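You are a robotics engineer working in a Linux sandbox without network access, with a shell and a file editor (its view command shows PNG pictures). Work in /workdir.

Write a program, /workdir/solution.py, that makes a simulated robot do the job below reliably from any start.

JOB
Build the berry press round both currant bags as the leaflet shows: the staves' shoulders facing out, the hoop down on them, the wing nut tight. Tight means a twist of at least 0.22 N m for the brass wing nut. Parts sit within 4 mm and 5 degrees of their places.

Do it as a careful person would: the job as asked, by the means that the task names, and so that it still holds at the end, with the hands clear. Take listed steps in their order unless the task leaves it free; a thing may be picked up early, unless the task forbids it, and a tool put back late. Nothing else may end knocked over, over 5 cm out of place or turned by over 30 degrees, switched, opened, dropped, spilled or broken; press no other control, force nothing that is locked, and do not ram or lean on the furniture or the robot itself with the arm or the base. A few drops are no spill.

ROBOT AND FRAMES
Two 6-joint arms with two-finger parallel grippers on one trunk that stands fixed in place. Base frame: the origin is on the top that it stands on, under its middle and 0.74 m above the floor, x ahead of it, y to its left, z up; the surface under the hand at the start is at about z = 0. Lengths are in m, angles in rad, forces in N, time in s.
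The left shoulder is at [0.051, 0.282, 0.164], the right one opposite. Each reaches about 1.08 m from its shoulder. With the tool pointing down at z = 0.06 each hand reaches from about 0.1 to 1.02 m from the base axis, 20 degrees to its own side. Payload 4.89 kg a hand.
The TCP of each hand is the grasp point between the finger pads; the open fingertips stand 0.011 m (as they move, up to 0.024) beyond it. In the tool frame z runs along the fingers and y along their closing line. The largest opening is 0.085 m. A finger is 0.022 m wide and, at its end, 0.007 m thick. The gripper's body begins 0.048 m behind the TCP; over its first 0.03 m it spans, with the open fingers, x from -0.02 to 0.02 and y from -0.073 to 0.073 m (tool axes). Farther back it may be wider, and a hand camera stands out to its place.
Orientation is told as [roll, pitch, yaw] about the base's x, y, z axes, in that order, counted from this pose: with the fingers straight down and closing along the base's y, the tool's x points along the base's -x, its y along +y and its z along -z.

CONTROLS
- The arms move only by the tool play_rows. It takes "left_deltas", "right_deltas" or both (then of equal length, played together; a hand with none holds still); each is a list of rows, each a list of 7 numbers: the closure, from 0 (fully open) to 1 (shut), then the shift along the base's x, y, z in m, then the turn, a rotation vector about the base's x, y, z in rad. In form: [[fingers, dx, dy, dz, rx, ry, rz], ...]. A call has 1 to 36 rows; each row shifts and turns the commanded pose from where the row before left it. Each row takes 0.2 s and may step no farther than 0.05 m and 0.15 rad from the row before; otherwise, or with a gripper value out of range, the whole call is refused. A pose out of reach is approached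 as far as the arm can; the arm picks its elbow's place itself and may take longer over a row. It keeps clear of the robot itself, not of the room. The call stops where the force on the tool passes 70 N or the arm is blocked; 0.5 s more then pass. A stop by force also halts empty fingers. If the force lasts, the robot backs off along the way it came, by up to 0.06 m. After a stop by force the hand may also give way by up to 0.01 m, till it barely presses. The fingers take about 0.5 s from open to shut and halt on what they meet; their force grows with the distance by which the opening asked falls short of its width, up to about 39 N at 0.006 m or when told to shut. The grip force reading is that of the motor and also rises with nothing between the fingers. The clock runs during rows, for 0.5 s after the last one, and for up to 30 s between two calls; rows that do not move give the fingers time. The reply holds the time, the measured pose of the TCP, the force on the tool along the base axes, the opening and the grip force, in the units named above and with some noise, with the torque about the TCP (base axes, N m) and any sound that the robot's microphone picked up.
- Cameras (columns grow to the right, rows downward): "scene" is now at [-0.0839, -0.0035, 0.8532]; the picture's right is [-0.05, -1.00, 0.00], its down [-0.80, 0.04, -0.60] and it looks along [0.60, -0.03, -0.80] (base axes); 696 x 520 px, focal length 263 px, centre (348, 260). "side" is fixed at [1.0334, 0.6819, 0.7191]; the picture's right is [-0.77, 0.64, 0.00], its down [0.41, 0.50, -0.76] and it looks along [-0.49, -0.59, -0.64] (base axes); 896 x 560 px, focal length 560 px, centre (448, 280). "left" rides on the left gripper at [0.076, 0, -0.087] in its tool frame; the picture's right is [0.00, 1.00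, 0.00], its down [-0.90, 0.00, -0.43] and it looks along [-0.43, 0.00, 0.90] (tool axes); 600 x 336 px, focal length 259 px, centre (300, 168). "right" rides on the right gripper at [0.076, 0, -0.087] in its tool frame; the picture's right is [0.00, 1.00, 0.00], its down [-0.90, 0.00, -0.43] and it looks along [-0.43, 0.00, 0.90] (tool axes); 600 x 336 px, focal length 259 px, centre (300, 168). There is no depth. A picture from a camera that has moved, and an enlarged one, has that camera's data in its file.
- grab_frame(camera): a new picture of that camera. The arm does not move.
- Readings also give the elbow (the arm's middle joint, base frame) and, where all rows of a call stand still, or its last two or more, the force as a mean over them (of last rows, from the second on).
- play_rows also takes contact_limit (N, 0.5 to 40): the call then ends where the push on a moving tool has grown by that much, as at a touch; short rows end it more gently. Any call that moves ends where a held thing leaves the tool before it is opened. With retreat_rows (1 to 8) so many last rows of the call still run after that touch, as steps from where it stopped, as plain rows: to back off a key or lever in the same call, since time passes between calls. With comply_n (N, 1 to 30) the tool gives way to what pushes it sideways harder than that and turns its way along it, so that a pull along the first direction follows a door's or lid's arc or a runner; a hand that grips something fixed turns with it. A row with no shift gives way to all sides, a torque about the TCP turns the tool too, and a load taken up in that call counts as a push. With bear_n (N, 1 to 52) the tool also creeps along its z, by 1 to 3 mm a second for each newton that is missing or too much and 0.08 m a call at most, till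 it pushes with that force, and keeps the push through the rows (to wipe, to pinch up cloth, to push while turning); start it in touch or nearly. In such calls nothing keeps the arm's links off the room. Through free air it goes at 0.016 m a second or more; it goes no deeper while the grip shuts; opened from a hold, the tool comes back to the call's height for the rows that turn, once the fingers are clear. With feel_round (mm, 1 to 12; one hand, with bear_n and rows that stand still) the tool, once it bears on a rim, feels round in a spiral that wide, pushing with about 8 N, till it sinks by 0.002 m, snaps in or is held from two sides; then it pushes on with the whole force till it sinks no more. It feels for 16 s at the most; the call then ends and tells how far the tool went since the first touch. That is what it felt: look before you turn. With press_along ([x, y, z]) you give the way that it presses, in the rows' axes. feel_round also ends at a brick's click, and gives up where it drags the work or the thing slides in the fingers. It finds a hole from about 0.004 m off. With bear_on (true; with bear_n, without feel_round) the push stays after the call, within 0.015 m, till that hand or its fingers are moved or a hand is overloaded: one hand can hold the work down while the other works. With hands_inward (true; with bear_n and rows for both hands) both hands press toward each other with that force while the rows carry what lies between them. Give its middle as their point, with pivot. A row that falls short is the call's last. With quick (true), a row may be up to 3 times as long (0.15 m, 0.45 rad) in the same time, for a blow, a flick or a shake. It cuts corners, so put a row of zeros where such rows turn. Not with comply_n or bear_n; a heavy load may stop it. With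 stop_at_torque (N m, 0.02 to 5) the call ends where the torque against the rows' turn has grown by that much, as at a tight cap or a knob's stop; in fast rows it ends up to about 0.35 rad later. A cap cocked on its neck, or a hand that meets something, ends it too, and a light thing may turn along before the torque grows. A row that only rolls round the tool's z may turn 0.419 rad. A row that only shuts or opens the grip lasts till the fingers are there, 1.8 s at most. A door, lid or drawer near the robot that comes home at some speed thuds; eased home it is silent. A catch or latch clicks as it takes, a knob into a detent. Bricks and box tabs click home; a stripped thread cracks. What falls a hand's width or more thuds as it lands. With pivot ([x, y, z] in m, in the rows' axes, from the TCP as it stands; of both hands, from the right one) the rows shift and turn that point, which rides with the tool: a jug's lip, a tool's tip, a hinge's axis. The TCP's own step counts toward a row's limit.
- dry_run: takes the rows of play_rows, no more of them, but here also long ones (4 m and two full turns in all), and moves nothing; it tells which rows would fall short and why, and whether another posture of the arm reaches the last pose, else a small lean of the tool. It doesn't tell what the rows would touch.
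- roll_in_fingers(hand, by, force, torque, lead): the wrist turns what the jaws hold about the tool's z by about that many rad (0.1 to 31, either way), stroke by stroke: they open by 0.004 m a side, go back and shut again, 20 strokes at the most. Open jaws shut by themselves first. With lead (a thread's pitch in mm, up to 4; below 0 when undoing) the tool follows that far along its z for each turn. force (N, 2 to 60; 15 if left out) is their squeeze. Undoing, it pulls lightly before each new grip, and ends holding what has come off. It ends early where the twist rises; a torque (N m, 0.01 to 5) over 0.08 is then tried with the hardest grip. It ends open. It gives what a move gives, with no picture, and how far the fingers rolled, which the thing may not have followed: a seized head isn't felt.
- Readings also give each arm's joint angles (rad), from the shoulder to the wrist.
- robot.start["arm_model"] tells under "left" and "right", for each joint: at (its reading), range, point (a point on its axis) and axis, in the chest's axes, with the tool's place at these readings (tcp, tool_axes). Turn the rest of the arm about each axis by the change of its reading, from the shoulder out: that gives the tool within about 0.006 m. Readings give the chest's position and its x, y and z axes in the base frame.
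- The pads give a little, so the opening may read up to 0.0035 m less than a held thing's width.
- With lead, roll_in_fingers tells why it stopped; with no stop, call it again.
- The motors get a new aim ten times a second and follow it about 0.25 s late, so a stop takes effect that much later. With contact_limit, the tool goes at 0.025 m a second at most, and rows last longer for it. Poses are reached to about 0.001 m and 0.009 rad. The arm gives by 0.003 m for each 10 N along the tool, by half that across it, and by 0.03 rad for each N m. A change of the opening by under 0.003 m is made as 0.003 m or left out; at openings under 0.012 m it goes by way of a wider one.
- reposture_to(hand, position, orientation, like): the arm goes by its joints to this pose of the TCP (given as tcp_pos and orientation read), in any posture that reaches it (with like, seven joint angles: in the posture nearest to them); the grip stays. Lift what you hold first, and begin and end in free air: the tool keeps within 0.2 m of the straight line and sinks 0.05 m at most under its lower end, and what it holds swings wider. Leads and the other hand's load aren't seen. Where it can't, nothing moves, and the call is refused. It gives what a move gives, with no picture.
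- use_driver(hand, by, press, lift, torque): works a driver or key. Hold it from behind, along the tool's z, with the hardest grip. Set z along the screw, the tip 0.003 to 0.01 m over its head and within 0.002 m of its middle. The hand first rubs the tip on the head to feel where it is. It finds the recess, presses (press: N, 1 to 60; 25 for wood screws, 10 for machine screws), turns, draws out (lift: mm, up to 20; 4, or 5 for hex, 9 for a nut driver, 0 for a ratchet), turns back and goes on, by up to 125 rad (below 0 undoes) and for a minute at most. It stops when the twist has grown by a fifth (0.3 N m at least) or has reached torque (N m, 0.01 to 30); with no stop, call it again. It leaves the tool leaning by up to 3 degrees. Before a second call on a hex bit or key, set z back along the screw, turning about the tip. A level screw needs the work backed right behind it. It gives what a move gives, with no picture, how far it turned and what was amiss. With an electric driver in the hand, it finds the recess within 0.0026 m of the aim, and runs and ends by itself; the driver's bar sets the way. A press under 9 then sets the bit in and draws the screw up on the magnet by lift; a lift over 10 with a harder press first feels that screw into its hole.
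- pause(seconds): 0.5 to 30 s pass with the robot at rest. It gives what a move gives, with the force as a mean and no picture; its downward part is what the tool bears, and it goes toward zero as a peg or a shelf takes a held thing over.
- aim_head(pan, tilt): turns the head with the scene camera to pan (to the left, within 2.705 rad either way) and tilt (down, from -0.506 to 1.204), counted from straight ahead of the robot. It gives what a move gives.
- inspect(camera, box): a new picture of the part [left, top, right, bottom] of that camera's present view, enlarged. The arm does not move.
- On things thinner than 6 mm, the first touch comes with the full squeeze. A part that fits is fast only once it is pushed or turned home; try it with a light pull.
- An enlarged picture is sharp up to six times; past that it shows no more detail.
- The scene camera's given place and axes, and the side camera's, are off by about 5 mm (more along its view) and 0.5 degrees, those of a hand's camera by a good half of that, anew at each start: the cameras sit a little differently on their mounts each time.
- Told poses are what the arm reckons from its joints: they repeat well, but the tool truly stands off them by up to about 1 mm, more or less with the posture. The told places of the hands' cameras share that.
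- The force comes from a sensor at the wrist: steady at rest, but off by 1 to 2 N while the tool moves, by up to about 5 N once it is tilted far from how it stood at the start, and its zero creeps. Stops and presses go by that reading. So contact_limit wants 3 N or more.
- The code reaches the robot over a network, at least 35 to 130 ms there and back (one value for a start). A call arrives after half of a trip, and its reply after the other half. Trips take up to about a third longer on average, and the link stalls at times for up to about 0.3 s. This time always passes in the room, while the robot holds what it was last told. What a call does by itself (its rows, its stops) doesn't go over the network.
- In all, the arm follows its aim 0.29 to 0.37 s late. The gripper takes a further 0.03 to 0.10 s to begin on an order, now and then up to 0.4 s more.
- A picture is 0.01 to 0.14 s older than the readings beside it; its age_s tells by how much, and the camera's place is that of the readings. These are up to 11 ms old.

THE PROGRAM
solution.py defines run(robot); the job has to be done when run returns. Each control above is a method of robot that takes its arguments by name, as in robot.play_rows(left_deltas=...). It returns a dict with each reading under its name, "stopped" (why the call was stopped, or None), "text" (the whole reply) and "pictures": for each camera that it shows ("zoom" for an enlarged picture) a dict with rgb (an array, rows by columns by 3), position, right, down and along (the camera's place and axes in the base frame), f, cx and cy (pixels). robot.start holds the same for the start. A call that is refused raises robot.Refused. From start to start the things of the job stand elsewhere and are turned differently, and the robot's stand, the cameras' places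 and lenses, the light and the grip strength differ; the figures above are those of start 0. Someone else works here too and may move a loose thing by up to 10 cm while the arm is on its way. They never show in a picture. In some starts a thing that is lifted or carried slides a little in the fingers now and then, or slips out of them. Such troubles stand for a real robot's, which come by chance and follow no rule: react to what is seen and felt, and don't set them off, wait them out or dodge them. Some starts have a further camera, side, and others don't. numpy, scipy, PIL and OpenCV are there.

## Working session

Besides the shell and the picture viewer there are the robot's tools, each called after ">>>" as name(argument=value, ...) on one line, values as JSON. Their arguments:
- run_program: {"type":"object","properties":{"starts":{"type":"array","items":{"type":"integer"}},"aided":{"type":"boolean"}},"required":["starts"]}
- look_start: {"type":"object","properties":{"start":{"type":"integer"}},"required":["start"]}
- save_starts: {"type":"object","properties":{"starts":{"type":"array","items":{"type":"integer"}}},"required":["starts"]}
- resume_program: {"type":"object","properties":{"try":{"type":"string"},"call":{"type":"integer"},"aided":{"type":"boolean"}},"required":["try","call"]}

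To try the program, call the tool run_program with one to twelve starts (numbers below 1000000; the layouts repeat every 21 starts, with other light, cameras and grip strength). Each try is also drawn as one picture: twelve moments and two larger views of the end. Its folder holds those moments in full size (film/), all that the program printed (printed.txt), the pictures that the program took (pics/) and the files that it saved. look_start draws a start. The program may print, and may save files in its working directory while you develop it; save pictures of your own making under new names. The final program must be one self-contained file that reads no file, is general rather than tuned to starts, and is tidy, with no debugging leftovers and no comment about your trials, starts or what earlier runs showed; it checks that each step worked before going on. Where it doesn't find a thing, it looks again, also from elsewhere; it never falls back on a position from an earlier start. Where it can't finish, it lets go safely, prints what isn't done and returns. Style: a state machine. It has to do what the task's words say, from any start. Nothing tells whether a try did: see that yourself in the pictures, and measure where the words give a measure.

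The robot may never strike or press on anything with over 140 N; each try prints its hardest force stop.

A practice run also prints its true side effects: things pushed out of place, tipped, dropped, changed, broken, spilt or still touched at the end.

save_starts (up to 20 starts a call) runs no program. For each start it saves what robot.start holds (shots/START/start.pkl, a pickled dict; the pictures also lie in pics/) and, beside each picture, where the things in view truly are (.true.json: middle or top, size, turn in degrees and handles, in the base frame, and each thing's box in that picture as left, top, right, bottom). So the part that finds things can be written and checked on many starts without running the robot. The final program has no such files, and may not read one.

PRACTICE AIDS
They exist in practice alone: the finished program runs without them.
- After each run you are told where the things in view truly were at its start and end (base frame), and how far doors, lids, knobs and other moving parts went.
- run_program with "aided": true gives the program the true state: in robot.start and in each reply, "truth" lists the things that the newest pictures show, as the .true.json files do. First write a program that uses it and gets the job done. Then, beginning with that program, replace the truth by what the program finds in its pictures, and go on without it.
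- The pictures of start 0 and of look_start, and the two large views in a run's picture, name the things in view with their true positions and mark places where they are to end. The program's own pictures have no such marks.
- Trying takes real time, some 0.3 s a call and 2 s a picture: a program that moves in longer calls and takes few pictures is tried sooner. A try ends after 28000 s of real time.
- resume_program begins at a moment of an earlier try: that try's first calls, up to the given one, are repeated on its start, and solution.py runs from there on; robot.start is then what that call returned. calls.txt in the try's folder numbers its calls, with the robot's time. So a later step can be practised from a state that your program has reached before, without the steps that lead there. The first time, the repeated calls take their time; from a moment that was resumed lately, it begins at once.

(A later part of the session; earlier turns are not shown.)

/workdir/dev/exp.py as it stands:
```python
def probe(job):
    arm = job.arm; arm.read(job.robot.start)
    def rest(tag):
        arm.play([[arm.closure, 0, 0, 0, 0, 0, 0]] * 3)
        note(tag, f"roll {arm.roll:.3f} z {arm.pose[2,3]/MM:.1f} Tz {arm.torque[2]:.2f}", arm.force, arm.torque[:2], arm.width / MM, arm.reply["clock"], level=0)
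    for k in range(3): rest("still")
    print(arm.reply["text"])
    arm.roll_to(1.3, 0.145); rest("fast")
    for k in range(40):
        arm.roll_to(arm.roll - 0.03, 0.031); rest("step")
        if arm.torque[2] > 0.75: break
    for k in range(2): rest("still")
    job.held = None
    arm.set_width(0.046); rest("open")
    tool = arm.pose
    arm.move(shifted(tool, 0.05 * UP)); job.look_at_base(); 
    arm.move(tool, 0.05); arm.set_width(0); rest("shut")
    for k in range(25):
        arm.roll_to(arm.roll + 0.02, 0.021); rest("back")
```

```bash
cd /workdir; cat src/60_plan.py
```

```text
# ---------------------------------------------------------------- grasps (mm, in each part's frame)

STEEPEST = 62 * DEG
APPROACH = 30 * MM


class Grasp:
    """The tool's pose on a part, the width between the pads, and how well it holds (1 at best)."""

    def __init__(self, frame, width, worth=1.0):
        self.frame, self.width, self.worth = frame, width, worth


def pinches(tip, closing, approach, width, worth):
    """The two grasps, one for each side that the camera can be on, with the fingertips round `tip`."""
    tcp = np.array(tip) * MM - fingertip(width * MM) * approach
    return [Grasp(pose(tcp, np.column_stack([np.cross(way, approach), way, approach])), width * MM, worth)
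            for way in (closing, -closing)]


def from_above(spots, floor, closing, width, leans):
    """Grasps round each (x, y, worth) that reach down to `floor` and lean about the closing line."""
    grasps = []
    for (x, y, worth), lean in itertools.product(spots, leans):
        approach = turn(closing * lean * DEG) @ -UP
        tip = np.array([x, y, floor + 11 * abs(np.sin(lean * DEG))]) + 5 * approach * [1, 1, 0]
        grasps += pinches(tip, closing, approach, width, worth - abs(lean) / 150)
    return grasps


def all_round(middles, closing, width, bites):
    """Grasps from every side, with the fingertips by each bite beyond a middle."""
    start = np.roll(closing, 1)
    return [grasp for middle, bite, angle in itertools.product(middles, bites, range(0, 360, 15))
            for approach in [turn(closing * angle * DEG) @ start]
            for grasp in pinches(middle + bite * approach, closing, approach, width, 1 - (max(bites) - bite) / 40)]


def in_sight(grasps):
    """Prefers the grasps whose camera looks at a tall part from the side."""
    return [Grasp(grasp.frame, grasp.width, grasp.worth * (1 if grasp.frame[2, 0] < 0 else 0.6)) for grasp in grasps]


def facing_in(grasps):
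    """The grasps whose camera is on the side of the part's middle, where the fingers don't hide it."""
    return [grasp for grasp in grasps if grasp.frame[:2, 0] @ grasp.frame[:2, 3] < 0]


def both_signs(values):
    return sorted({sign * value for value in values for sign in (1, -1)})


LEANS = both_signs((0, 10, 15, 20, 25, 30, 35))
FITTING = {
    "bag": [grasp for floor in (42, 52) for grasp in from_above(
        [(x, 28.3, 1.7 - abs(x) / 50 - floor / 150) for x in both_signs((20, 22, 25))], floor, Y_AXIS, 42, LEANS)],
    "stave": in_sight(from_above([(-3, y, 1 - abs(y) / 30) for y in (-4, 0, 4)], 76, X_AXIS, 12, LEANS)),
    "hoop": facing_in(from_above([(88, 0, 1), (-88, 0, 1)], 1, Y_AXIS, 14, LEANS)),
    "board": from_above([(x, 28, 1 - abs(x) / 100) for x in both_signs((0, 6, 12, 18, 24))], 14, Y_AXIS, 14, LEANS),
    "block": from_above([(x, 0, 1.2 - abs(x) / 100) for x in both_signs((20, 23, 27, 31))], 5, Y_AXIS, 24, LEANS),
    "plate": [grasp for yaw in range(0, 180, 36) for grasp in from_above([(0, 0, 1)], 7.5, rot_z(yaw * DEG)[1], 31, [0])],
    "nut": from_above([(0, 0, 1)], 4, Y_AXIS, 31, [0])}
SHIFTING = {
    "bag": all_round([(x, 29, 35) for x in (-15, 0, 15)], Y_AXIS, 43.6, (-18, -8)) + all_round([(0, 28, 35)], UP, 70, (0, 8)),
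    "stave": (all_round([(0, 0, 38), (0, 0, 50), (0, 0, 62), (-3, 0, 76)], Y_AXIS, 30, (-3, 0, 4, 8))
              + all_round([(0, 0, 38), (0, 0, 50), (0, 0, 60)], X_AXIS, 18, (0, 5, 10))),
    "hoop": FITTING["hoop"] + [grasp for yaw in range(30, 360, 20) for spot in [rot_z(yaw * DEG)[0]]
                               for grasp in from_above([(*73.8 * spot[:2], 0.8)], 2, spot, 4, [0])],
    "board": (all_round([(x, 28, 20) for x in (-25, 0, 25)], Y_AXIS, 14, (0, 5)) + all_round([(0, 28, 14)], UP, 28, (0, 6))
              + all_round([(0, 31.9, 6)], Y_AXIS, 47.8, (0, 4))),
    "block": [grasp for closing in (Y_AXIS, UP) for grasp in all_round([(x, 0, 12) for x in (-25, 0, 25)], closing, 24, (0, 6))],
    "plate": (all_round([(0, 0, 12)], Y_AXIS, 32, (0, 4)) + all_round([(x, 0, 3) for x in (-28, 0, 28)], Y_AXIS, 35.6, (-2, 1))
              + all_round([(-32, 0, 3), (32, 0, 3)], UP, 6, (0, 4))),
    "nut": all_round([(0, 0, 11)], Y_AXIS, 32, (2, 7)) + all_round([(-33, 0, 20), (33, 0, 20)], Y_AXIS, 6.4, (0, 6))}


# ---------------------------------------------------------------- choosing a grasp

SLACKS = np.array([16, 10, 6, 3]) * MM


def way_out(tool):
    """The most upward direction in which the open fingers slide off what is between them."""
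    return unit(UP - tool[2, 1] * tool[:3, 1])


def tools_at(frame, grasps):
    return frame @ np.array([grasp.frame for grasp in grasps])


def hand_room(ground, tools, grasps, slacks):
    """For each tool pose, how freely the hand opens and leaves (0: not at all, 1: easily), and the opening's best slack."""
    merit, slack = np.zeros(len(grasps)), np.zeros(len(grasps))
    widths = np.array([grasp.width for grasp in grasps])
    backed = np.array([shifted(tool, APPROACH * way_out(tool)) for tool in tools])
    for width in np.unique(widths):
        index = np.flatnonzero(widths == width)
        closed = ground.clearance(spread(tools[index], hand_points(width)))
        index, closed = index[closed > 0], closed[closed > 0]
        for extra in slacks:
            opening = min(width + extra, WIDEST)
            room = np.min([closed, *(ground.clearance(spread(frames[index], hand_points(opening))) for frames in (tools, backed))], 0)
            value = np.minimum(room, opening / 2 - width / 2) + 0.1 * room
            better = (room > 0) & (value > merit[index])
            merit[index[better]], slack[index[better]] = value[better], extra
    return np.sqrt(np.minimum(merit / (6 * MM), 1.3)), slack


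def rated(arm, frame, grasps, ground, slacks=SLACKS):
    """How well each grasp suits a part at a pose (0: not at all), and by how much more to open for it."""
    merit, slack = np.zeros(len(grasps)), np.zeros(len(grasps))
    tools = tools_at(frame, grasps)
    index = np.flatnonzero((-tools[:, 2, 2] > np.cos(STEEPEST)) & (np.abs(tools[:, 2, 1]) < 0.65))
    for lift in (0, 0.05, 0.11):
        if len(index):
            lifted = np.array([shifted(tool, lift * UP) for tool in tools[index]])
            index = index[arm_room(arm, lifted, ground, arm.other.parking) > 0]
    if len(index):
        merit[index], slack[index] = hand_room(ground, tools[index], [grasps[k] for k in index], slacks)
    return merit, slack


def pick_rating(arm, part, grasps, ground):
    """Rates grasps where a part is now. Those near one that has failed on it count less."""
    merit, slack = rated(arm, part.frame, grasps, ground)
    for k in np.flatnonzero(merit):
        alike = sum(np.dot(apart(grasps[k].frame, failed.frame), (1 / 0.02, 1 / 0.6)) < 1 for failed in part.failed_grasps)
        merit[k] *= grasps[k].worth * 0.5 ** alike
    return merit, slack


def slides_off(shape, frame, grasp, slack):
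    """Whether the open hand comes onto the part without touching it."""
    tool = frame @ grasp.frame
    points = hand_points(grasp.width + max(slack, 6 * MM))
    points = carry(inverse(frame), np.vstack([carry(shifted(tool, share * APPROACH * way_out(tool)), points) for share in (0, 0.4, 1)]))
    near = points[np.linalg.norm(points - shape.middle, axis=1) < shape.radius + 2 * MM]
    return not len(near) or shape.distance(near).min() > 1.2 * MM


class Transfer:
    """A grasp that takes a part from where it is to a goal. `slot` is its place in the press, or None for a spot on the table."""

    def __init__(self, grasp, pick_slack, goal, place_slack, merit, slot=None):
        self.grasp, self.pick_slack, self.goal, self.place_slack = grasp, pick_slack, goal, place_slack
        self.merit, self.slot, self.tries = merit, slot, 0


def best_transfer(arm, part, grasps, goals, ground, picks):
    """The best transfer of a part to one of the goals, given as (slot, pose), or None."""
    pick, pick_slack = picks
    index = np.flatnonzero(pick)
    options = []
    for slot, goal in goals if len(index) else ():
        place, place_slack = rated(arm, goal, [grasps[k] for k in index], ground, SLACKS[1:])
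        options += [Transfer(grasps[k], pick_slack[k], goal, slack, pick[k] * merit * (0.3 if ground.give else 1), slot)
                    for k, merit, slack in zip(index, place, place_slack) if merit > 0]
    for option in sorted(options, key=lambda option: -option.merit):
        if (slides_off(part.shape, part.frame, option.grasp, option.pick_slack)
                and slides_off(part.shape, option.goal, option.grasp, option.place_slack)):
            return option
    return None


def standing(shape, axes):
    """The pose of a shape that rests on the origin."""
    return pose(-axes @ shape.middle * [1, 1, 0] - UP * (shape.corners @ axes[2]).min(), axes)


def free_poses(arm, ground, shape, rest, count=6):
    """For the level spots on the arm's side of the press with the most room round them, the poses that fit there."""
    middle = next(thing.frame[1, 3] for thing in ground.things if thing.shape is BASE)
    spots = np.array([(x, middle + arm.side * y, 0) for x in np.arange(0.36, 0.62, 0.015) for y in np.arange(0.12, 0.52, 0.015)])
    spots[:, 2] = ground.heights(spots)
    frames, fits = [standing(shape, rot_z(yaw * DEG) @ rest) for yaw in range(0, 360, 30)], []
    for frame in frames:
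        under = spots[:, None] + thinned(carry(frame, shape.skin) * [1, 1, 0], 4 * MM)
        rise = ground.heights(under, MARGINS[-1]).max(1) - MARGINS[-1] - ground.heights(under).min(1)
        fits.append((rise < MM) & (spots[:, 2] < 10 * MM))
    crowd = sum(np.maximum(ground.heights(spots[:, None] + layer(circle(reach, 48), 0), MARGINS[-1]) - 0.03, 0).mean(1) / reach
                for reach in (0.04, 0.07, 0.1, 0.14))
    cost = crowd + 0.3 * np.linalg.norm(spots[:, :2] - [0.52, middle + 0.3 * arm.side], axis=1) - 0.2 * np.mean(fits, axis=0)
    chosen = []
    for k in np.argsort(cost):
        if len(chosen) < count and any(fit[k] for fit in fits) and all(np.linalg.norm(spots[k] - spots[j]) > 0.05 for j in chosen):
            chosen.append(k)
    return [[shifted(frame, spots[k]) for frame, fit in zip(frames, fits) if fit[k]] for k in chosen]


def suit(grasps, rest):
    """Which grasps can set a part down on a rest."""
    tools = tools_at(pose(axes=rest), grasps)
    return (-tools[:, 2, 2] > np.cos(STEEPEST)) & (np.abs(tools[:, 2, 1]) < 0.2)


def onward_grasps(kind, rest):
    """The grasps that take a part on from a rest: into the press if it is upright, else to a more upright rest."""
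    if rest[2, 2] > 0.9:
        return FITTING[kind.name]
    grasps = SHIFTING[kind.name]
    useful = np.any([suit(grasps, other) for other in kind.rests if other[2, 2] > rest[2, 2] + 0.5], axis=0)
    return list(itertools.compress(grasps, useful & suit(grasps, rest)))


def set_down(arm, part, grasps, picks, things, lowest=-2):
    """A transfer to a free spot that leaves the part as upright as it can, and easy to take on from there, or None.

    Only rests that are more upright than `lowest` count (1: upright, 0: on a side, -1: upside down).
    """
    ground = Ground(things)
    for rest in sorted(part.kind.rests, key=lambda rest: -rest[2, 2]):
        merit, onward = picks[0] * suit(grasps, rest) * (rest[2, 2] > lowest), onward_grasps(part.kind, rest)
        merit[np.argsort(-merit)[40:]] = 0
        for goals in free_poses(arm, ground, part.shape, rest) if merit.any() and onward else ():
            promises = [rated(arm, goal, onward, ground)[0].max() for goal in goals]
            goals = [(None, goal) for goal, promise in zip(goals, promises) if promise > 0.7 * max(promises)]
            transfer = best_transfer(arm, part, grasps, goals, ground, (merit, picks[1]))
            if transfer:
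                return transfer
    return None
```

```bash
cd /workdir; cat src/65_place.py
```

```text
# ---------------------------------------------------------------- the workplace

PLACES = {
    "bag": [pose([0, 0, 30 * MM], axes) for axes in (UPRIGHT, HALF_TURN)],
    "stave": [pose(axes=rot_z(k * 36 * DEG)) @ pose([67 * MM, 0, 30 * MM]) for k in range(10)],
    "hoop": [pose([0, 0, 105 * MM])],
    "board": [pose([0, 0, 100 * MM], axes) for axes in (UPRIGHT, HALF_TURN)],
    "block": [pose([x * MM, 0, 128 * MM], rot_z(np.pi / 2)) for x in (-25, 25)],
    "plate": [pose([0, 0, 152 * MM])],
    "nut": [pose([0, 0, 170 * MM])]}

UNSEEN = Thing(Shape([box(300, 750, -700, 700, 0, 200)], spacing=200, skin=30), np.eye(4))
SURVEY = [(0.44, 0.56, 0.42), (0.30, 0.33, 0.32), (0.44, 0.30, 0.30), (0.57, 0.33, 0.32), (0.44, 0.04, 0.18)]
ELSEWHERE = [(0, 0, 0), (0.04, -0.05, -0.05), (0.02, 0.05, 0.04), (0.06, -0.1, 0)]
ROUND_BASE = [(0, 0, 0), (-0.13, 0, 0), (0, 0.14, -1.5), (0.12, 0, -2.4), (0, -0.11, 1.4), (0.08, 0.1, 0)]
SETTLED = np.array([20 * MM, 20 * MM, 0.3 * MM, 0.1 * DEG, 0.1 * DEG, 20 * DEG])


class Setback(Exception):
    """A step did not go as planned. The job frees the hand, looks round and carries on from what it sees."""


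class Stuck(Exception):
    """The job cannot go on."""


def follow_part(views, part, others, reach=5 * MM, give=LOOSE):
    """Fits a part near where it was. Gives the score and the pose."""
    others = items(thing for thing in nearby(others, part.middle, 0.2) if isinstance(thing, Part) and thing is not part)
    frame = slide(views, part.shape, part.frame, square_grid(reach, 1.25 * MM), 0.8 * MM, others)[1]
    frames = [fit(views, part.shape, start, others, reaches=(2.5, 1.5, 1, 1), give=give) for start in (part.frame, frame)]
    return max(((edge_score(views, part.shape, frame, others), frame) for frame in frames), key=first)


class Workplace:
    """What is known of the table, and the ways to look at it and to move over it."""

    def __init__(self, robot):
        self.robot = robot
        self.left, self.right = Arm(robot, "left"), Arm(robot, "right")
        self.left.other, self.right.other = self.right, self.left
        self.behind = Thing(BEHIND, np.eye(4))
        self.leaflet = self.base = self.cloth = None
        self.mats, self.loose, self.built = {}, [], {}
        self.arm, self.part, self.held = self.right, None, None
        self.rounds = 0

    # ------------------------------------------------------------ what is known

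    def parts(self):
        return [*self.loose, *self.built.values()]

    def missing(self, name):
        return KINDS[name].count - sum(part.kind.name == name for part in self.parts())

    def things(self, but=None):
        things = [self.behind, self.leaflet, self.base, self.cloth, *self.mats.values(), *self.parts()]
        return [thing for thing in things if thing is not None and thing is not but] + [UNSEEN] * (len(self.mats) < 2)

    def ground(self, give=0.0):
        return Ground(self.things(but=self.part if self.held is not None else None), give)

    def move_base(self, frame):
        frame = pose([*frame[:2, 3], 0], rot_z(heading(frame[:, 0])))
        for part in self.built.values():
            part.frame = frame @ inverse(self.base.frame) @ part.frame
        self.base.frame = frame

    def forget(self, part):
        self.loose = [other for other in self.loose if other is not part]

    def open_slots(self, name):
        return [slot for slot in range(len(PLACES[name])) if (name, slot) not in self.built]

    def misfit(self, part, slot):
        """How far a part is from a place: distance and angle."""
        place = self.base.frame @ PLACES[part.kind.name][slot]
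        angle = min(apart(part.frame, place @ pose(axes=twin))[1] for twin in part.kind.twins)
        return np.linalg.norm(part.middle - carry(place, part.shape.middle)), angle

    # ------------------------------------------------------------ moving about

    def points(self, arm):
        load = [carry(self.held, self.part.shape.skin)] if self.held is not None and arm is self.arm else []
        return np.vstack([hand_points(arm.width), *load])

    def try_to_go(self, arm, end, give=0.0):
        frames = route(arm, self.ground(give), arm.pose, end, self.points(arm))
        if frames is None:
            note("no route", arm.name, end[:3, 3])  # dev
            return False
        stopped = arm.follow(frames)
        if stopped or apart(arm.pose, end)[0] > 8 * MM:
            raise Setback(f"the {arm.name} arm did not arrive: {stopped}")
        return True

    def go(self, arm, end):
        there = np.dot(apart(arm.pose, end), (1, 0.2)) < 3 * MM
        if not (there or self.try_to_go(arm, end) or self.try_to_go(arm, end, BOLD)):
            raise Setback(f"there is no way for the {arm.name} arm")

    def raised(self, arm, tool, least=0.0):
        """The pose over `tool` from which the hand and its load can travel."""
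        return shifted(tool, UP * max(least, self.ground().depth(carry(tool, self.points(arm)), TRAVEL_MARGIN)))

    def clear_away(self, arm):
        """Makes way for an arm: the other one goes to its parking place."""
        if apart(arm.other.pose, arm.other.parking)[0] > 0.01:
            self.go(arm.other, arm.other.parking)

    def stand_by(self):
        for arm in (self.arm, self.arm.other):
            self.go(arm, arm.waiting)

    # ------------------------------------------------------------ the leaflet

    def find_leaflet(self):
        view = View(self.robot.grab_frame(camera="scene")["pictures"]["scene"])
        score, frame = max((slide([view], LEAFLET, pose([0.27, 0, 0], rot_z(angle * DEG)), square_grid(0.17, 5 * MM), 4 * MM)
                            for angle in range(-20, 21, 2)), key=first)
        self.leaflet = Thing(LEAFLET, fit([view], LEAFLET, frame, reaches=(8, 5, 3, 3), give=FLAT))
        note("leaflet", score, self.leaflet.frame[:2, 3], heading(self.leaflet.frame[:, 0]) / DEG)  # dev

    def slide_leaflet(self, shift):
        """Takes the leaflet's stand by its top edge and slides it."""
        frame = self.leaflet.frame
        down, behind = unit(frame[:3, :3] @ [143, 0, -267.5]), Ground([self.behind])
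        options = []
        for arm, along, lean in itertools.product((self.left, self.right), np.arange(0, 0.191, 0.01), range(-30, 11, 10)):
            closing = arm.side * unit(np.cross(down, frame[:3, 1]))
            approach = np.cos(lean * DEG) * down - arm.side * np.sin(lean * DEG) * frame[:3, 1]
            grip = pose(carry(frame, [-0.144, arm.side * along, 0.267]) + 5 * MM * down,
                        np.column_stack([np.cross(closing, approach), closing, approach]))
            tools = np.array([shifted(grip, share * shift - back * down) for share in (0, 1) for back in (0, 0.06)])
            if arm_room(arm, tools, behind, arm.other.pose).min() > 0 and arm.side * (2 * frame[1, 3] + shift[1]) <= 0.02:
                room = (behind.distance(posture(arm.side, tools)[1]) - BALLS).min()
                options.append((room - abs(lean) * 0.1 * MM, arm, grip))
        for _, arm, grip in sorted(options, key=first, reverse=True)[:20]:
            if self.try_to_go(arm, shifted(grip, -0.06 * down)):
                self.arm = arm
                arm.set_width(0.05)
                arm.move(grip, 0.08, contact_limit=8)
                arm.set_width(0)
                arm.move(shifted(arm.pose, shift), 0.05, contact_limit=15)
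                arm.set_width(0.04)
                arm.move(shifted(arm.pose, -0.06 * down), 0.1)
                self.leaflet.frame = shifted(frame, shift)
                self.go(arm, arm.waiting)
                break
        self.find_leaflet()

    # ------------------------------------------------------------ looking round

    def survey_views(self, arm):
        """Views of an arm's side of the table, from other places in each round."""
        self.clear_away(arm)
        views = []
        for x, y, aim in SURVEY:
            eye = (np.array([x, y, 0.5]) + ELSEWHERE[self.rounds % len(ELSEWHERE)]) * [1, arm.side, 1]
            if self.try_to_go(arm, looking(eye, [0.54, arm.side * aim, 0])):
                if arm.width < 0.08:
                    arm.set_width(WIDEST)
                views.append(arm.wide_view())
        if len(views) < 2:
            raise Setback(f"the {arm.name} arm cannot look round")
        return views

    def basket(self):
        """The base with the staves that stand in it."""
        return Group([(BASE, np.eye(4)), *((STAVE, PLACES[name][slot]) for name, slot in self.built if name == "stave")])

    def refit_base(self, views, reach=5 * MM):
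        """Fits the base near where it was. Tells whether it is there."""
        score, frame = follow_part(views, Thing(self.basket(), self.base.frame), self.parts(), reach, SETTLED)
        note("  base", score, (frame - self.base.frame)[:3, 3] / MM, wrap(heading(frame[:, 0]) - heading(self.base.frame[:, 0])) / DEG)  # dev
        if score > 0.4:
            self.move_base(frame)
        return score > 0.4

    def find_base(self, views):
        if self.base is not None and self.refit_base(views[-3:], 10 * MM):
            return
        score, frame = locate(views[-3:], self.basket(), pose([0.48, 0, 0]), 0.2, range(0, 360 if self.built else 36, 6))
        note("base", score, frame[:2, 3], heading(frame[:, 0]) / DEG)  # dev
        if score < 0.25:
            raise Setback("the press's base is not in sight")
        turns = [frame @ pose(axes=rot_z(k * 36 * DEG)) for k in range(10)]
        if self.built:
            self.move_base(min(turns, key=lambda frame: apart(frame, self.base.frame)[1]))
        else:
            shifts = square_grid(2 * MM, MM)
            self.base = Thing(BASE, max(turns, key=lambda frame: slide(views, RIB_AND_SPOUT, frame, shifts, MM)[0]))

    def calibrate_camera(self, arm, views):
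        """Finds how the camera sits on its mount, from views all round the base."""
        middle = self.base.frame[:3, 3] + 0.06 * UP
        close = [arm.view((125, 70, 475, 266)) for x, y, swing in ROUND_BASE
                 if self.try_to_go(arm, looking(middle + [x, arm.side * y, 0.33], middle, arm.side * swing))]
        frame, mount = calibrate(close, BASE, self.base.frame)
        note("mount", arm.name, len(close), mount[:3, 3] / MM, turn_vector(mount[:3, :3]) / DEG, edge_score(close, BASE, frame), frame[:2, 3], heading(frame[:, 0]) / DEG)  # dev
        if edge_score(close, BASE, frame) < 0.6:
            self.base = None
            raise Setback("the press's base does not look as it should")
        self.move_base(frame)
        arm.mount = mount
        for view in views:
            view.camera = view.told @ mount

    def audit(self, views):
        """Forgets the parts of the press's last two steps that the views don't show in their places."""
        steps = list(KINDS)
        now = next((k for k, name in enumerate(steps) if self.open_slots(name)), len(steps))
        for (name, slot), part in list(self.built.items()):
            if steps.index(name) >= now - 1 and ("nut", 0) not in self.built:
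                score = follow_part(views, part, self.parts(), 2.5 * MM, SETTLED)[0]
                note("  audit", name, slot, score)  # dev
                if score < 0.3:
                    del self.built[name, slot]

    def take_stock(self, arm, views):
        """Finds the mat, the loose parts and the cloth on an arm's side of the table."""
        usual = ("bag", "stave", "plate") if arm is self.right else ("nut", "hoop", "board", "block")
        names = KINDS if len(self.mats) == 2 else usual
        shape = TRAY if arm is self.left else RACK
        self.mats[arm.name] = Thing(shape, locate(views, shape, pose([0.51, 0.31 * arm.side, 0]), 0.16, range(-14, 15, 2))[1])
        for part in [part for part in self.loose if part.middle[1] * arm.side > -0.05]:
            score, part.frame = follow_part(views, part, self.parts())
            note("  again", part.kind.name, score, level=2)  # dev
            if score < FOUND:
                self.forget(part)
        low, high = sorted((0.74 * arm.side, -0.14 * arm.side))
        search = Search(views, [0.2, low, -8 * MM], [0.72, high, 0.22 if self.built else 0.12])
        for wide, name in itertools.product((False, True), names):
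            if self.missing(name):
                self.loose += search.find(KINDS[name], self.missing(name), self.things(), wide)
        if arm is self.right:
            self.cloth = search.cloth(self.things(but=self.cloth))
        note("stock", arm.name, "missing", {name: self.missing(name) for name in KINDS if self.missing(name)})  # dev
        show("stock", views[len(views) // 2], [self.base, self.mats[arm.name], *self.parts(), *filter(None, [self.cloth])])  # dev
```

```bash
cd /workdir; sed -n 1,270p src/70_job.py
```

```text
# ---------------------------------------------------------------- the job

class Way:
    """How a part comes down to its place (mm).

    It passes the spindle's tip `aside` of its aim, goes slowly over the last `entry`, and is safe to
    let go once it is within `caught` of its seat.
    """

    def __init__(self, entry, caught, aim=(0, 0, 0), aside=0):
        self.entry, self.caught, self.aim, self.aside = entry * MM, caught * MM, pose(np.array(aim) * MM), aside * MM


WAYS = {"bag": Way(18, 7, (0, 1.2, 0), 4), "stave": Way(20, 11), "hoop": Way(26, 12), "board": Way(30, 7, (0, 0.5, 0), 4),
        "block": Way(6, 6), "plate": Way(48, 8), "nut": Way(22, 8, (0, 0, 11))}
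ONTO_TABLE = Way(6, 100)
FEELERS = layer(circle(2 * MM, 6), 0)

RESTING = np.array([5 * MM, 5 * MM, 0.3 * MM, 0.5 * DEG, 0.5 * DEG, 5 * DEG])
MEASURED = np.array([5 * MM, 5 * MM, MM, 0.5 * DEG, 0.5 * DEG, 5 * DEG])
FIRM = np.array([MM, 1.5 * MM, MM, 2 * DEG, 0.7 * DEG, 3 * DEG])
SLID = np.array([2 * MM, MM, 2 * MM, 2 * DEG, 5 * DEG, 2 * DEG])

STROKE = 2.9
HUB_FLATS = np.array([-36, 0, 36, 144, 180, 216]) * DEG
SNUG, TIGHT = 0.25, 0.37
MOST_TRANSFERS, MOST_STROKES, MOST_SETBACKS = 80, 40, 10


class Job(Workplace):
    """The state machine. Each state does one thing and returns the next state."""

    def __init__(self, robot):
        super().__init__(robot)
        self.transfer = self.way_back = self.leaflet_home = self.trouble = None
        self.transfers = self.strokes = self.setbacks = self.refuges = 0
        self.idle_twist, self.tight = 0.0, False

    def run(self, state):
        while state:
            try:
                state = state()
            except Exception as trouble:
                note("!!", type(trouble).__name__, trouble, level=0)  # dev
                if not isinstance(trouble, (Setback, Stuck)): note(traceback.format_exc(), level=0)  # dev
                self.setbacks += 1
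                if self.trouble is None and (isinstance(trouble, Stuck) or self.setbacks > MOST_SETBACKS):
                    self.trouble, self.setbacks = trouble, MOST_SETBACKS
                state = self.recover if self.setbacks <= MOST_SETBACKS + 5 else self.report

    # ------------------------------------------------------------ getting ready

    def make_room(self):
        """Slides the leaflet between the shoulders, where the upper arms pass it on both sides."""
        for arm in (self.left, self.right):
            if arm.pose[2, 3] < 0.4:
                arm.move(shifted(arm.pose, UP * (0.4 - arm.pose[2, 3])))
        self.find_leaflet()
        self.stand_by()
        offset = carry(self.leaflet.frame, [-0.115, 0, 0.215])[1]
        if abs(offset) > 0.01:
            self.leaflet_home = self.leaflet.frame
            self.slide_leaflet(-offset / self.leaflet.frame[1, 1] * self.leaflet.frame[:3, 1])
        self.arm = self.right
        return self.survey

    def survey(self):
        """Looks over the table, first on the side where the work was, and again from elsewhere if parts are missing."""
        for _ in range(2):
            self.rounds += bool(self.mats)
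            for arm in (self.arm, self.arm.other):
                self.arm, views = arm, self.survey_views(arm)
                self.find_base(views)
                if arm.mount is UNKNOWN_MOUNT:
                    self.calibrate_camera(arm, views)
                self.audit(views)
                self.take_stock(arm, views)
                if not any(self.missing(name) for name in KINDS):
                    return self.choose
        return self.choose

    # ------------------------------------------------------------ planning a step

    def choose(self):
        """Takes the next step of the leaflet and picks a part, an arm and a grasp for it."""
        checkpoint(self)  # dev
        name = next((name for name in KINDS if self.open_slots(name)), None)
        if self.tight or self.trouble:
            return self.tidy
        if name is None:
            return self.return_to_nut
        self.transfers += 1
        if self.transfers > MOST_TRANSFERS:
            raise Stuck(f"the {name} does not go to its place")
        parts = sorted((part for part in self.loose if part.kind.name == name),
                       key=lambda part: (tilt_of(part.frame) > 40 * DEG, np.linalg.norm(part.middle - self.base.middle)))
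        if not parts:
            raise Setback(f"no {name} is in sight")
        strays = [part for part in self.loose if np.linalg.norm((part.middle - self.base.frame[:3, 3])[:2]) < 0.11]
        blockers = sorted((part for part in nearby(self.loose, parts[0].middle, 0.1) if part not in parts),
                          key=lambda part: np.linalg.norm(part.middle - parts[0].middle))
        fit_in, shift = self.plan_fitting, self.plan_shifting
        urgent = [([part for part in strays if part in parts], fit_in), (strays, shift)]
        for stage in (urgent, [(parts, fit_in), (parts, shift), (blockers, shift)]):
            for give, (candidates, plan), rank in itertools.product((0.0, BOLD), stage, (0, 1)):
                if self.pick_best(candidates, plan, rank, give):
                    note("==", self.part.kind.name, self.transfer.slot, self.arm.name, self.part.middle, "merit", self.transfer.merit, self.transfer.pick_slack / MM, self.transfer.place_slack / MM, "give", give, "t", self.arm.reply["clock"])  # dev
                    return self.approach
        raise Setback(f"no {name} can be reached")

    def pick_best(self, parts, plan, rank, give):
        """Plans for each part with its nearer (rank 0) or its farther arm, and keeps the best plan."""
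        options = []
        for part in parts:
            nearer = self.left if part.middle[1] + 0.1 * self.arm.side > self.base.frame[1, 3] else self.right
            arm = nearer.other if rank else nearer
            transfer = plan(arm, part, give)
            if transfer:
                options.append((transfer.merit / (1 + len(part.failed_grasps)), arm, part, transfer))
                if options[-1][0] > 0.6:
                    break
        if options:
            _, self.arm, self.part, self.transfer = max(options, key=first)
        return bool(options)

    def plan_fitting(self, arm, part, give):
        """A transfer into the press, the far places first. A tight way in serves where there is no free one."""
        kind, grasps, things = part.kind, FITTING[part.kind.name], self.things(but=part)
        aims = {slot: self.base.frame @ PLACES[kind.name][slot] @ WAYS[kind.name].aim for slot in self.open_slots(kind.name)}
        slots = sorted(aims, key=lambda slot: arm.side * carry(aims[slot], kind.shape.middle)[1])
        picks = pick_rating(arm, part, grasps, Ground(things, give))
        for ground, some in itertools.product((Ground(things), Ground(things, BOLD)), (slots[:2], slots[2:])):
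            goals = [(slot, aims[slot] @ pose(axes=twin)) for slot in some for twin in kind.twins]
            transfer = best_transfer(arm, part, grasps, goals, ground, picks)
            if transfer:
                return transfer
        return None

    def plan_shifting(self, arm, part, give):
        """A transfer to a free spot. A part that was set down there before has to end more upright."""
        grasps, things = SHIFTING[part.kind.name], self.things(but=part)
        picks = pick_rating(arm, part, grasps, Ground(things, give))
        return set_down(arm, part, grasps, picks, things, np.round(part.frame[2, 2]) + (0.5 if part.parked else -0.5))

    # ------------------------------------------------------------ looking closely

    def confirm(self, views, reach):
        """Measures the part in close views."""
        part = self.part
        score, frame = follow_part(views, part, self.parts(), reach, RESTING if len(views) < 2 else MEASURED)
        note("  seen", score, (carry(frame, part.shape.middle) - part.middle) / MM, apart(frame, part.frame)[1] / DEG, "tilt", tilt_of(frame) / DEG, "z", carry(frame, part.shape.corners)[:, 2].min() / MM)  # dev
        if score < 0.4:
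            show("lost", views[-1], [part], self.parts())  # dev
            self.forget(part)
            raise Setback(f"the {part.kind.name} is not where it was")
        part.frame = frame

    def look_at_part(self):
        return self.arm.close_view(self.part.shape, self.part.frame)

    def look_at_base(self):
        view = self.arm.close_view(BASE, self.base.frame)
        if not self.refit_base([view]):
            show("nobase", view, [self.base], self.parts())  # dev
            raise Setback("the press's base is not where it was")
        show("base", view, [self.base, *self.built.values(), self.part])  # dev

    def look_in_hand(self):
        """Measures how the part sits in the fingers. Tells whether it could be made out."""
        tool, shape = self.arm.pose, self.part.shape
        expected = tool @ self.held
        views = [self.arm.close_view(shape, expected)]

        def fitted(guess, give, doubt):
            frame = fit(views, shape, guess, reaches=(3, 2, 1.5, 1, 0.7), give=give, axes=tool[:3, :3])
            shift, angle = apart(frame @ inverse(self.held) @ PADS, tool @ PADS)
            return edge_score(views, shape, frame) - doubt * (1 + shift / (20 * MM) + angle / (30 * DEG)), frame

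        swung = [tool @ PADS @ pose(axes=rot_y(swing * DEG) @ rot_x(lean * DEG)) @ inverse(PADS) @ self.held
                 for swing in range(-30, 31, 3) for lean in range(-4, 5, 2)]
        shifts = square_grid(16.5 * MM, 1.5 * MM, tool[:3, [0, 2]])
        slid = sorted((slide(views, shape, frame, shifts, 0.8 * MM) for frame in swung), key=first, reverse=True)
        options = [fitted(expected, FIRM, 0), *(fitted(frame, SLID, 0.05) for _, frame in slid[:6])]
        score, self.part.frame = max(options, key=first)
        change = inverse(PADS) @ inverse(tool) @ self.part.frame @ inverse(self.held) @ PADS  # dev
        note("  in hand", options[0][0], max(o[0] for o in options[1:]), change[:3, 3] / MM, turn_vector(change[:3, :3]) / DEG, self.arm.width / MM)  # dev
        show("held", views[0], [self.part])  # dev
        self.held = inverse(tool) @ self.part.frame
        return score > 0.28

    def accept(self):
        """Counts the part as built in if it sits in an open place. A part placed just once has to sit closer."""
        part = self.part
        share = 0.75 if part.placings < 2 else 1
        for slot in self.open_slots(part.kind.name):
            distance, angle = self.misfit(part, slot)
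            if distance < 10 * MM: note("  misfit", distance / MM, angle / DEG)  # dev
            if distance < share * 4 * MM and angle < share * 5 * DEG and part.kind.name != "nut":
                self.forget(part)
                self.built[part.kind.name, slot], self.setbacks = part, 0
                return True
        return False

    # ------------------------------------------------------------ moving a part

    def approach(self):
        """Comes over the part and looks at it from two places."""
        arm, part, transfer = self.arm, self.part, self.transfer
        self.clear_away(arm)
        planned, tool = part.frame, part.frame @ transfer.grasp.frame
        arm.set_width(transfer.grasp.width + transfer.pick_slack)
        ready = shifted(tool, APPROACH * way_out(tool))
        asides = [shifted(ready, way * 0.05 * tool[:3, 1]) for way in (1, -1)]
        if not any(self.try_to_go(arm, self.raised(arm, aside, 0.07)) for aside in asides):
            self.go(arm, self.raised(arm, ready, 0.07))
        views = [self.look_at_part()]
        self.confirm(views, 8 * MM)
        if apart(part.frame, planned)[0] > 3 * MM:
            return self.choose
        self.go(arm, self.raised(arm, ready))
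        if arm.move(ready, 0.1, contact_limit=8):
            raise Setback("the hand met something on its way down")
        views.append(self.look_at_part())
        self.confirm(views, 3 * MM)
        show("approach", views[-1], [part], self.parts())  # dev
        if self.accept() or apart(part.frame, planned)[0] > 3 * MM or apart(part.frame, planned)[1] > 3 * DEG:
            return self.choose
        return self.grip

    def grip(self):
        arm, part, grasp = self.arm, self.part, self.transfer.grasp
        tool = part.frame @ grasp.frame
        arm.move(shifted(tool, APPROACH * way_out(tool)), 0.05)
        if arm.creep(tool, 4 * MM, 6) and apart(arm.pose, tool)[0] > 3 * MM:
            raise Setback(f"the fingers met something at the {part.kind.name}")
        arm.set_width(0)
        note("  gripped", (arm.width - grasp.width) / MM, arm.squeeze, arm.force)  # dev
        if abs(arm.width - grasp.width + MM) > 3.5 * MM:
            raise Setback(f"the fingers did not close on the {part.kind.name}")
        held = inverse(arm.pose) @ part.frame
        held[1, 3] = inverse(grasp.frame)[1, 3]
        if arm.creep(shifted(arm.pose, 0.02 * UP), 4 * MM, 20):
            raise Setback(f"the {part.kind.name} did not come up")
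        self.held, self.refuges = held, 0
        self.way_back = Transfer(grasp, 0, part.frame, self.transfer.pick_slack, 0)
        return self.bring

    def bring(self):
        """Carries the part over its goal and measures both there."""
        arm, part, transfer = self.arm, self.part, self.transfer
        if part.kind.name == "nut" and transfer.slot is not None:
            transfer.goal = transfer.goal @ pose(axes=rot_z(STROKE - roll_of(arm.side, transfer.goal @ inverse(self.held))))
        tool = transfer.goal @ inverse(self.held)
        self.go(arm, self.raised(arm, tool))
        made_out = self.look_in_hand()
        if transfer.slot is None:
            return self.lower
        shift, angle = apart(transfer.goal @ inverse(self.held), tool)
        if made_out and (shift > 2.5 * MM or angle > 2 * DEG):
            grasp = Grasp(inverse(self.held), transfer.grasp.width)
            (made_out,), (transfer.place_slack,) = rated(arm, transfer.goal, [grasp], self.ground(BOLD), SLACKS[1:])
        if not made_out:
            raise Setback(f"the {part.kind.name} has slid in the fingers")
        within = inverse(self.base.frame) @ transfer.goal
        self.look_at_base()
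        transfer.goal = self.base.frame @ within
        return self.lower
```

```bash
cd /workdir; sed -n 270,530p src/70_job.py; cat dev/tail.py
```

```text
    def sink(self, seat):
        """Goes straight down, touch by touch, while the part still sinks. Gives the tool's height over `seat`."""
        arm = self.arm
        for limit in (6, 8, 10):
            before = arm.pose[2, 3]
            stopped = arm.creep(shifted(arm.pose, UP * (seat - 4 * MM - before)), 1.2 * MM, limit)
            self.check_grip()
            if not stopped or arm.pose[2, 3] - seat < 2 * MM or before - arm.pose[2, 3] < 0.5 * MM:
                break
        return arm.pose[2, 3] - seat

    def holding(self):
        return self.held is not None and self.arm.width > self.transfer.grasp.width / 2

    def check_grip(self):
        if not self.holding():
            raise Setback(f"the {self.part.kind.name} slipped out of the fingers")

    def lower(self):
        """Lowers the part by touch. Where it lands on a rim, it tries a ring of spots round its aim."""
        arm, part, transfer = self.arm, self.part, self.transfer
        way = ONTO_TABLE if transfer.slot is None else WAYS[part.kind.name]
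        tool = transfer.goal @ inverse(self.held)
        arm.move(shifted(self.raised(arm, tool, way.entry), way.aside * transfer.goal[:3, 1]), 0.05)
        arm.creep(shifted(tool, way.entry * UP), 5 * MM, 8)
        gap = self.sink(tool[2, 3])
        note("  lowered", (arm.pose - tool)[:3, 3] / MM, arm.force, arm.torque, bool(arm.reply["stopped"]))  # dev
        for feeler in FEELERS if transfer.tries else ():
            if gap > way.caught:
                arm.move(shifted(arm.pose, 3 * MM * UP), 0.05)
                arm.move(shifted(tool, feeler + (gap + 3 * MM) * UP), 0.05)
                gap = self.sink(tool[2, 3])
                note("  felt", (arm.pose - tool)[:3, 3] / MM, arm.force, arm.torque)  # dev
        if gap <= way.caught:
            return self.start_thread if way is WAYS["nut"] else self.release
        transfer.tries += 1
        if transfer.tries > 1:
            raise Setback(f"the {part.kind.name} does not go down")
        self.rise()
        return self.bring

    def rise(self):
        """Goes straight up till the hand and its load are clear."""
        arm = self.arm
        if arm.creep(self.raised(arm, arm.pose, 0.01), 5 * MM, 15):
            raise Setback("the hand caught on its way up")

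    def release(self):
        arm, part, transfer = self.arm, self.part, self.transfer
        part.frame = pose([*(arm.pose @ self.held)[:2, 3], transfer.goal[2, 3]], transfer.goal[:3, :3])
        part.placings += transfer.slot is not None
        part.parked = transfer.slot is None and transfer is not self.way_back
        self.held = None
        arm.set_width(transfer.grasp.width + transfer.place_slack)
        if arm.creep(shifted(arm.pose, APPROACH * way_out(arm.pose)), 5 * MM, 8):
            raise Setback("the hand caught on its way up")
        return self.check

    def check(self):
        """Looks from two places whether the part stays where it was put."""
        arm = self.arm
        views = [self.look_at_part()]
        asides = [shifted(arm.pose, way * 0.04 * arm.pose[:3, 1]) for way in (1, -1, 0)]
        arm.move(self.raised(arm, arm.pose))
        any(self.try_to_go(arm, self.raised(arm, aside, 0.03)) for aside in asides)
        if self.transfer.slot is not None:
            self.look_at_base()
        views.append(self.look_at_part())
        self.confirm(views, 5 * MM)
        show("put", views[-1], [self.part], self.parts())  # dev
        self.accept()
        return self.choose

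    # ------------------------------------------------------------ the wing nut

    def start_thread(self):
        """Turns the nut on the thread's first turn, then pulls lightly to feel that the thread has it."""
        checkpoint(self, "nut")  # dev
        arm = self.arm
        arm.roll_to(-STROKE, 0.25, bear_n=4)
        self.check_grip()
        if arm.creep(shifted(arm.pose, 5 * MM * UP), 0.5 * MM, 7):
            self.check_grip()
            self.forget(self.part)
            self.built["nut", 0] = self.part
            return self.wind_back
        self.transfer.tries += 1
        if self.transfer.tries > 3:
            raise Setback("the nut does not take the thread")
        self.rise()
        return self.bring

    def on_hub(self):
        """The tool's pose on two flats of the nut's hub, clear of its wings, that leaves the longest stroke."""
        arm, square = self.arm, self.part.frame @ FITTING["nut"][0].frame
        rolls = wrap(roll_of(arm.side, square) + HUB_FLATS)
        return rolled(arm.side, square[:3, 3], -UP, rolls[rolls < STROKE].max())

    def leave_nut(self):
        arm = self.arm
        self.part.frame, self.held = arm.pose @ self.held, None
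        arm.set_width(0.046)
        arm.move(shifted(arm.pose, 0.04 * UP))

    def wind_back(self):
        """Lets go of the nut and passes back over its wings."""
        self.leave_nut()
        self.arm.roll_to(roll_of(self.arm.side, self.on_hub()), 0.4)
        return self.take_nut

    def return_to_nut(self):
        self.part = self.built["nut", 0]
        self.clear_away(self.arm)
        self.go(self.arm, shifted(self.on_hub(), 0.04 * UP))
        self.arm.set_width(0.046)
        return self.take_nut

    def take_nut(self):
        arm, nut = self.arm, self.part
        views = [self.look_at_part()]
        nut.frame = max((slide(views, NUT, nut.frame @ pose(axes=rot_z(angle * DEG)), square_grid(3 * MM, MM), 0.8 * MM)
                         for angle in range(-90, 90, 3)), key=first)[1]
        self.confirm(views, 2 * MM)
        show("nut", views[0], [nut], self.parts())  # dev
        tool = self.on_hub()
        arm.move(shifted(tool, 0.04 * UP), 0.05)
        self.idle_twist = arm.torque[2]
        if arm.creep(tool, 5 * MM, 8):
            raise Setback("the fingers met the nut")
        arm.set_width(0)
        if abs(arm.width - FITTING["nut"][0].width) > 3.5 * MM:
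            raise Setback("the fingers did not close on the nut's hub")
        self.held = inverse(arm.pose) @ nut.frame
        return self.turn_nut

    def over_seat(self):
        return (self.arm.pose @ self.held)[2, 3] - PLACES["nut"][0][2, 3]

    def turn_nut(self):
        """One stroke, slower near the seat, till the nut is snug."""
        arm = self.arm
        self.strokes += 1
        if self.strokes > MOST_STROKES:
            raise Stuck("the nut does not come tight")
        for _ in range(3):
            stopped = arm.roll_to(-STROKE, 0.165 if self.over_seat() < 3.5 * MM else 0.35, bear_n=3, stop_at_torque=SNUG)
            note("  stroke", self.strokes, (arm.pose @ self.held)[:3, 3] / MM, arm.roll, arm.force, arm.torque, arm.width / MM, bool(stopped))  # dev
            if stopped and self.over_seat() < 4 * MM:
                checkpoint(self, "tight")  # dev
                return self.tighten
            if arm.roll < 0.1 - STROKE:
                break
        return self.wind_back

    def twist(self):
        """The mean torque with which the nut resists, just after a turn."""
        readings = [self.arm.torque[2]]
        for _ in range(2):
            self.arm.follow([self.arm.pose])
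            readings.append(self.arm.torque[2])
        note("  twist", self.arm.roll, np.array(readings), self.idle_twist, self.over_seat() / MM, self.arm.width / MM, self.arm.force)  # dev
        return np.mean(readings) - self.idle_twist

    def tighten(self):
        """Turns the nut in small steps till it resists with well over the torque asked for."""
        arm = self.arm
        for _ in range(12):
            if arm.roll < 0.03 - STROKE:
                break
            arm.roll_to(max(arm.roll - 0.09, -STROKE), 0.05)
            twist = self.twist()
            if twist > TIGHT:
                return self.inspect
            if twist < 0.06:
                return self.turn_nut
        return self.wind_back

    def inspect(self):
        """Lets go of the tight nut and looks whether the plate and the blocks have kept their places."""
        arm = self.arm
        self.leave_nut()
        self.tight = True
        above = self.base.frame[:3, 3] + 0.14 * UP
        views = [arm.close_view(HOOP, self.built["hoop", 0].frame) for x, y, swing in ROUND_BASE[1:3]
                 if self.try_to_go(arm, looking(above + [x, arm.side * y, 0.25], above, arm.side * swing))]
        self.refit_base(views)
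        for (name, slot), part in self.built.items():
            if name in ("hoop", "board", "block", "plate"):
                score, part.frame = follow_part(views, part, self.parts(), 2.5 * MM, RESTING)
                distance, angle = self.misfit(part, slot)
                note("  final", name, slot, score, distance / MM, angle / DEG, level=0)  # dev
                if score > FOUND and (distance > 4 * MM or angle > 5 * DEG):
                    self.trouble = Stuck(f"the {name} has left its place under the nut")
        show("final", views[-1], list(self.built.values()))  # dev
        return self.tidy

    # ------------------------------------------------------------ after a setback, and at the end

    def recover(self):
        """Puts down what the hand holds, or frees the empty hand, so that the job can look round again."""
        arm = self.arm
        if self.part is not None:
            self.part.failed_grasps.append(self.transfer.grasp)
        if self.holding() and self.part in self.loose:
            self.refuges += 1
            return self.put_aside if self.refuges < 4 else self.let_go
        if self.held is not None:
            self.forget(self.part)
            self.held = None
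        if arm.squeeze > 10:
            arm.set_width(arm.width + 8 * MM)
        if arm.pose[2, 3] < 0.3:
            arm.creep(self.raised(arm, arm.pose, 0.04), 5 * MM, 15)
        return self.tidy if self.trouble or self.tight else self.survey

    def put_aside(self):
        """Takes the part in the hand to a free spot on the table, or else back to where it was."""
        arm, part = self.arm, self.part
        self.rise()
        part.frame = arm.pose @ self.held
        grasp = Grasp(inverse(self.held), self.transfer.grasp.width)
        spot = self.refuges != 2 and set_down(arm, part, [grasp], (np.ones(1), SLACKS[:1]), self.things(but=part))
        self.transfer = spot or self.way_back
        return self.bring

    def let_go(self):
        """Sets the part down on whatever is under it."""
        arm = self.arm
        arm.creep(shifted(arm.pose, UP * (0.02 - arm.pose[2, 3])), 4 * MM, 5)
        self.forget(self.part)
        self.held = None
        return self.recover

    def tidy(self):
        """Takes the hands away and slides the leaflet back to where it stood."""
        self.stand_by()
        for _ in range(2 if self.leaflet_home is not None else 0):
            self.find_leaflet()
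            shift = (self.leaflet_home - self.leaflet.frame)[:3, 3]
            if np.linalg.norm(shift) > 0.015:
                self.slide_leaflet(shift)
        return self.report

    def report(self):
        undone = [f"fitting the {name}" for name in KINDS if self.open_slots(name)] + ["tightening the nut"] * (not self.tight)
        if undone or self.trouble:
            print(f"Not done: {', '.join(undone) or 'the last check'} ({self.trouble}).")
        else:
            print("The press is built and its nut is tight.")


def run(robot):
    job, state = start(robot)  # dev
    job.run(state)  # dev
    job = Job(robot)  # final
    job.run(job.make_room)  # final


# ---- dev helpers
import os, pickle, time, json, signal, traceback
def _dog(*a): raise SystemExit('watchdog')
np.set_printoptions(precision=2, suppress=True, linewidth=200)
CALLS, SHOWN, T0 = [0], [0], time.time()
def _fmt(v):
    if isinstance(v, (float, np.floating)): return f"{v:.3g}" if abs(v) < 100 else f"{v:.1f}"
    if isinstance(v, np.ndarray): return "[" + " ".join(_fmt(float(round(x, 3 if np.abs(v).max() < 0.8 else 1))) for x in v.ravel()) + "]"
    return str(v)
def note(*a, level=1):
    line = " ".join(_fmt(v) for v in a)
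    with open("log.txt", "a") as f: f.write(f"{CALLS[0]:4d} {time.time() - T0:5.0f} {line}\n")
    if level == 0: print(line)
def show(name, view, things, others=()):
    im = view.rgb.copy(); its = items(things); occl = its + items([o for o in others if o not in things])
    for shape, frame in its:
        e = Edges(view, shape, frame, [o for o in occl if o[1] is not frame and o[0] is not BASE and o[0] is not RACK and o[0] is not TRAY])
        if len(e.own):
            for u, v in view.project(carry(frame, e.own)): cv2.circle(im, (int(u * 16), int(v * 16)), 10, (0, 255, 0), -1, cv2.LINE_AA, 4)
    cv2.imwrite(f"o{CALLS[0]:04d}_{name}.jpg", im[..., ::-1])
class Counting:
    def __init__(self, robot): self._r = robot
    def __getattr__(self, name):
        v = getattr(self._r, name)
        if not callable(v) or isinstance(v, type): return v
        def call(*a, **k):
            CALLS[0] += 1
            signal.alarm(0)
            r = v(*a, **k)
            signal.alarm(400)
            if CALLS[0] > 2200 or time.time() - T0 > 5400: raise SystemExit("watchdog: too long")
            return r
        return call
_NAMES = {id(globals()[n]): n for n in "BASE RACK TRAY LEAFLET BEHIND".split()}
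class _P(pickle.Pickler):
    def persistent_id(self, o):
        if isinstance(o, type) and o.__module__ == Job.__module__ and globals().get(o.__name__) is o: return ("global", o.__name__)
        if isinstance(o, Kind): return ("kind", o.name)
        if isinstance(o, Shape):
            if id(o) in _NAMES: return ("global", _NAMES[id(o)])
            for k in KINDS.values():
                if k.shape is o: return ("shape", k.name)
        if isinstance(o, Counting): return ("robot", "")
def checkpoint(job, tag=""):
    for t in job.things() + job.parts(): t._drawn_at, t._patches = None, {}
    with open(f"ck{CALLS[0]:04d}{tag}.pkl", "wb") as f: _P(f).dump(job.__dict__)
    note("checkpoint", tag, len(job.built))
def start(robot):
    proxy = Counting(robot); signal.signal(signal.SIGALRM, _dog)
    if robot.start.get("clock", 1) == 0:
        job = Job(proxy); return job, job.make_room
    path, state = open("/workdir/dev/resume.txt").read().split()[:2]
    class U(pickle.Unpickler):
        def persistent_load(self, p):
            return {"kind": lambda: KINDS[p[1]], "shape": lambda: KINDS[p[1]].shape, "global": lambda: globals()[p[1]], "robot": lambda: proxy}[p[0]]()
        def find_class(self, m, n):
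            return globals()[n] if n in ("Arm", "Thing", "Part", "Shape", "Solid", "Transfer", "Grasp", "View") else super().find_class(m, n)
    job = Job.__new__(Job); job.__dict__.update(U(open(path, "rb")).load())
    CALLS[0] = int(os.path.basename(path)[2:6])
    if os.path.exists("/workdir/dev/exp.py"): exec(open("/workdir/dev/exp.py").read(), globals())
    return job, getattr(job, state) if hasattr(job, state) else (lambda: globals()[state](job))
```

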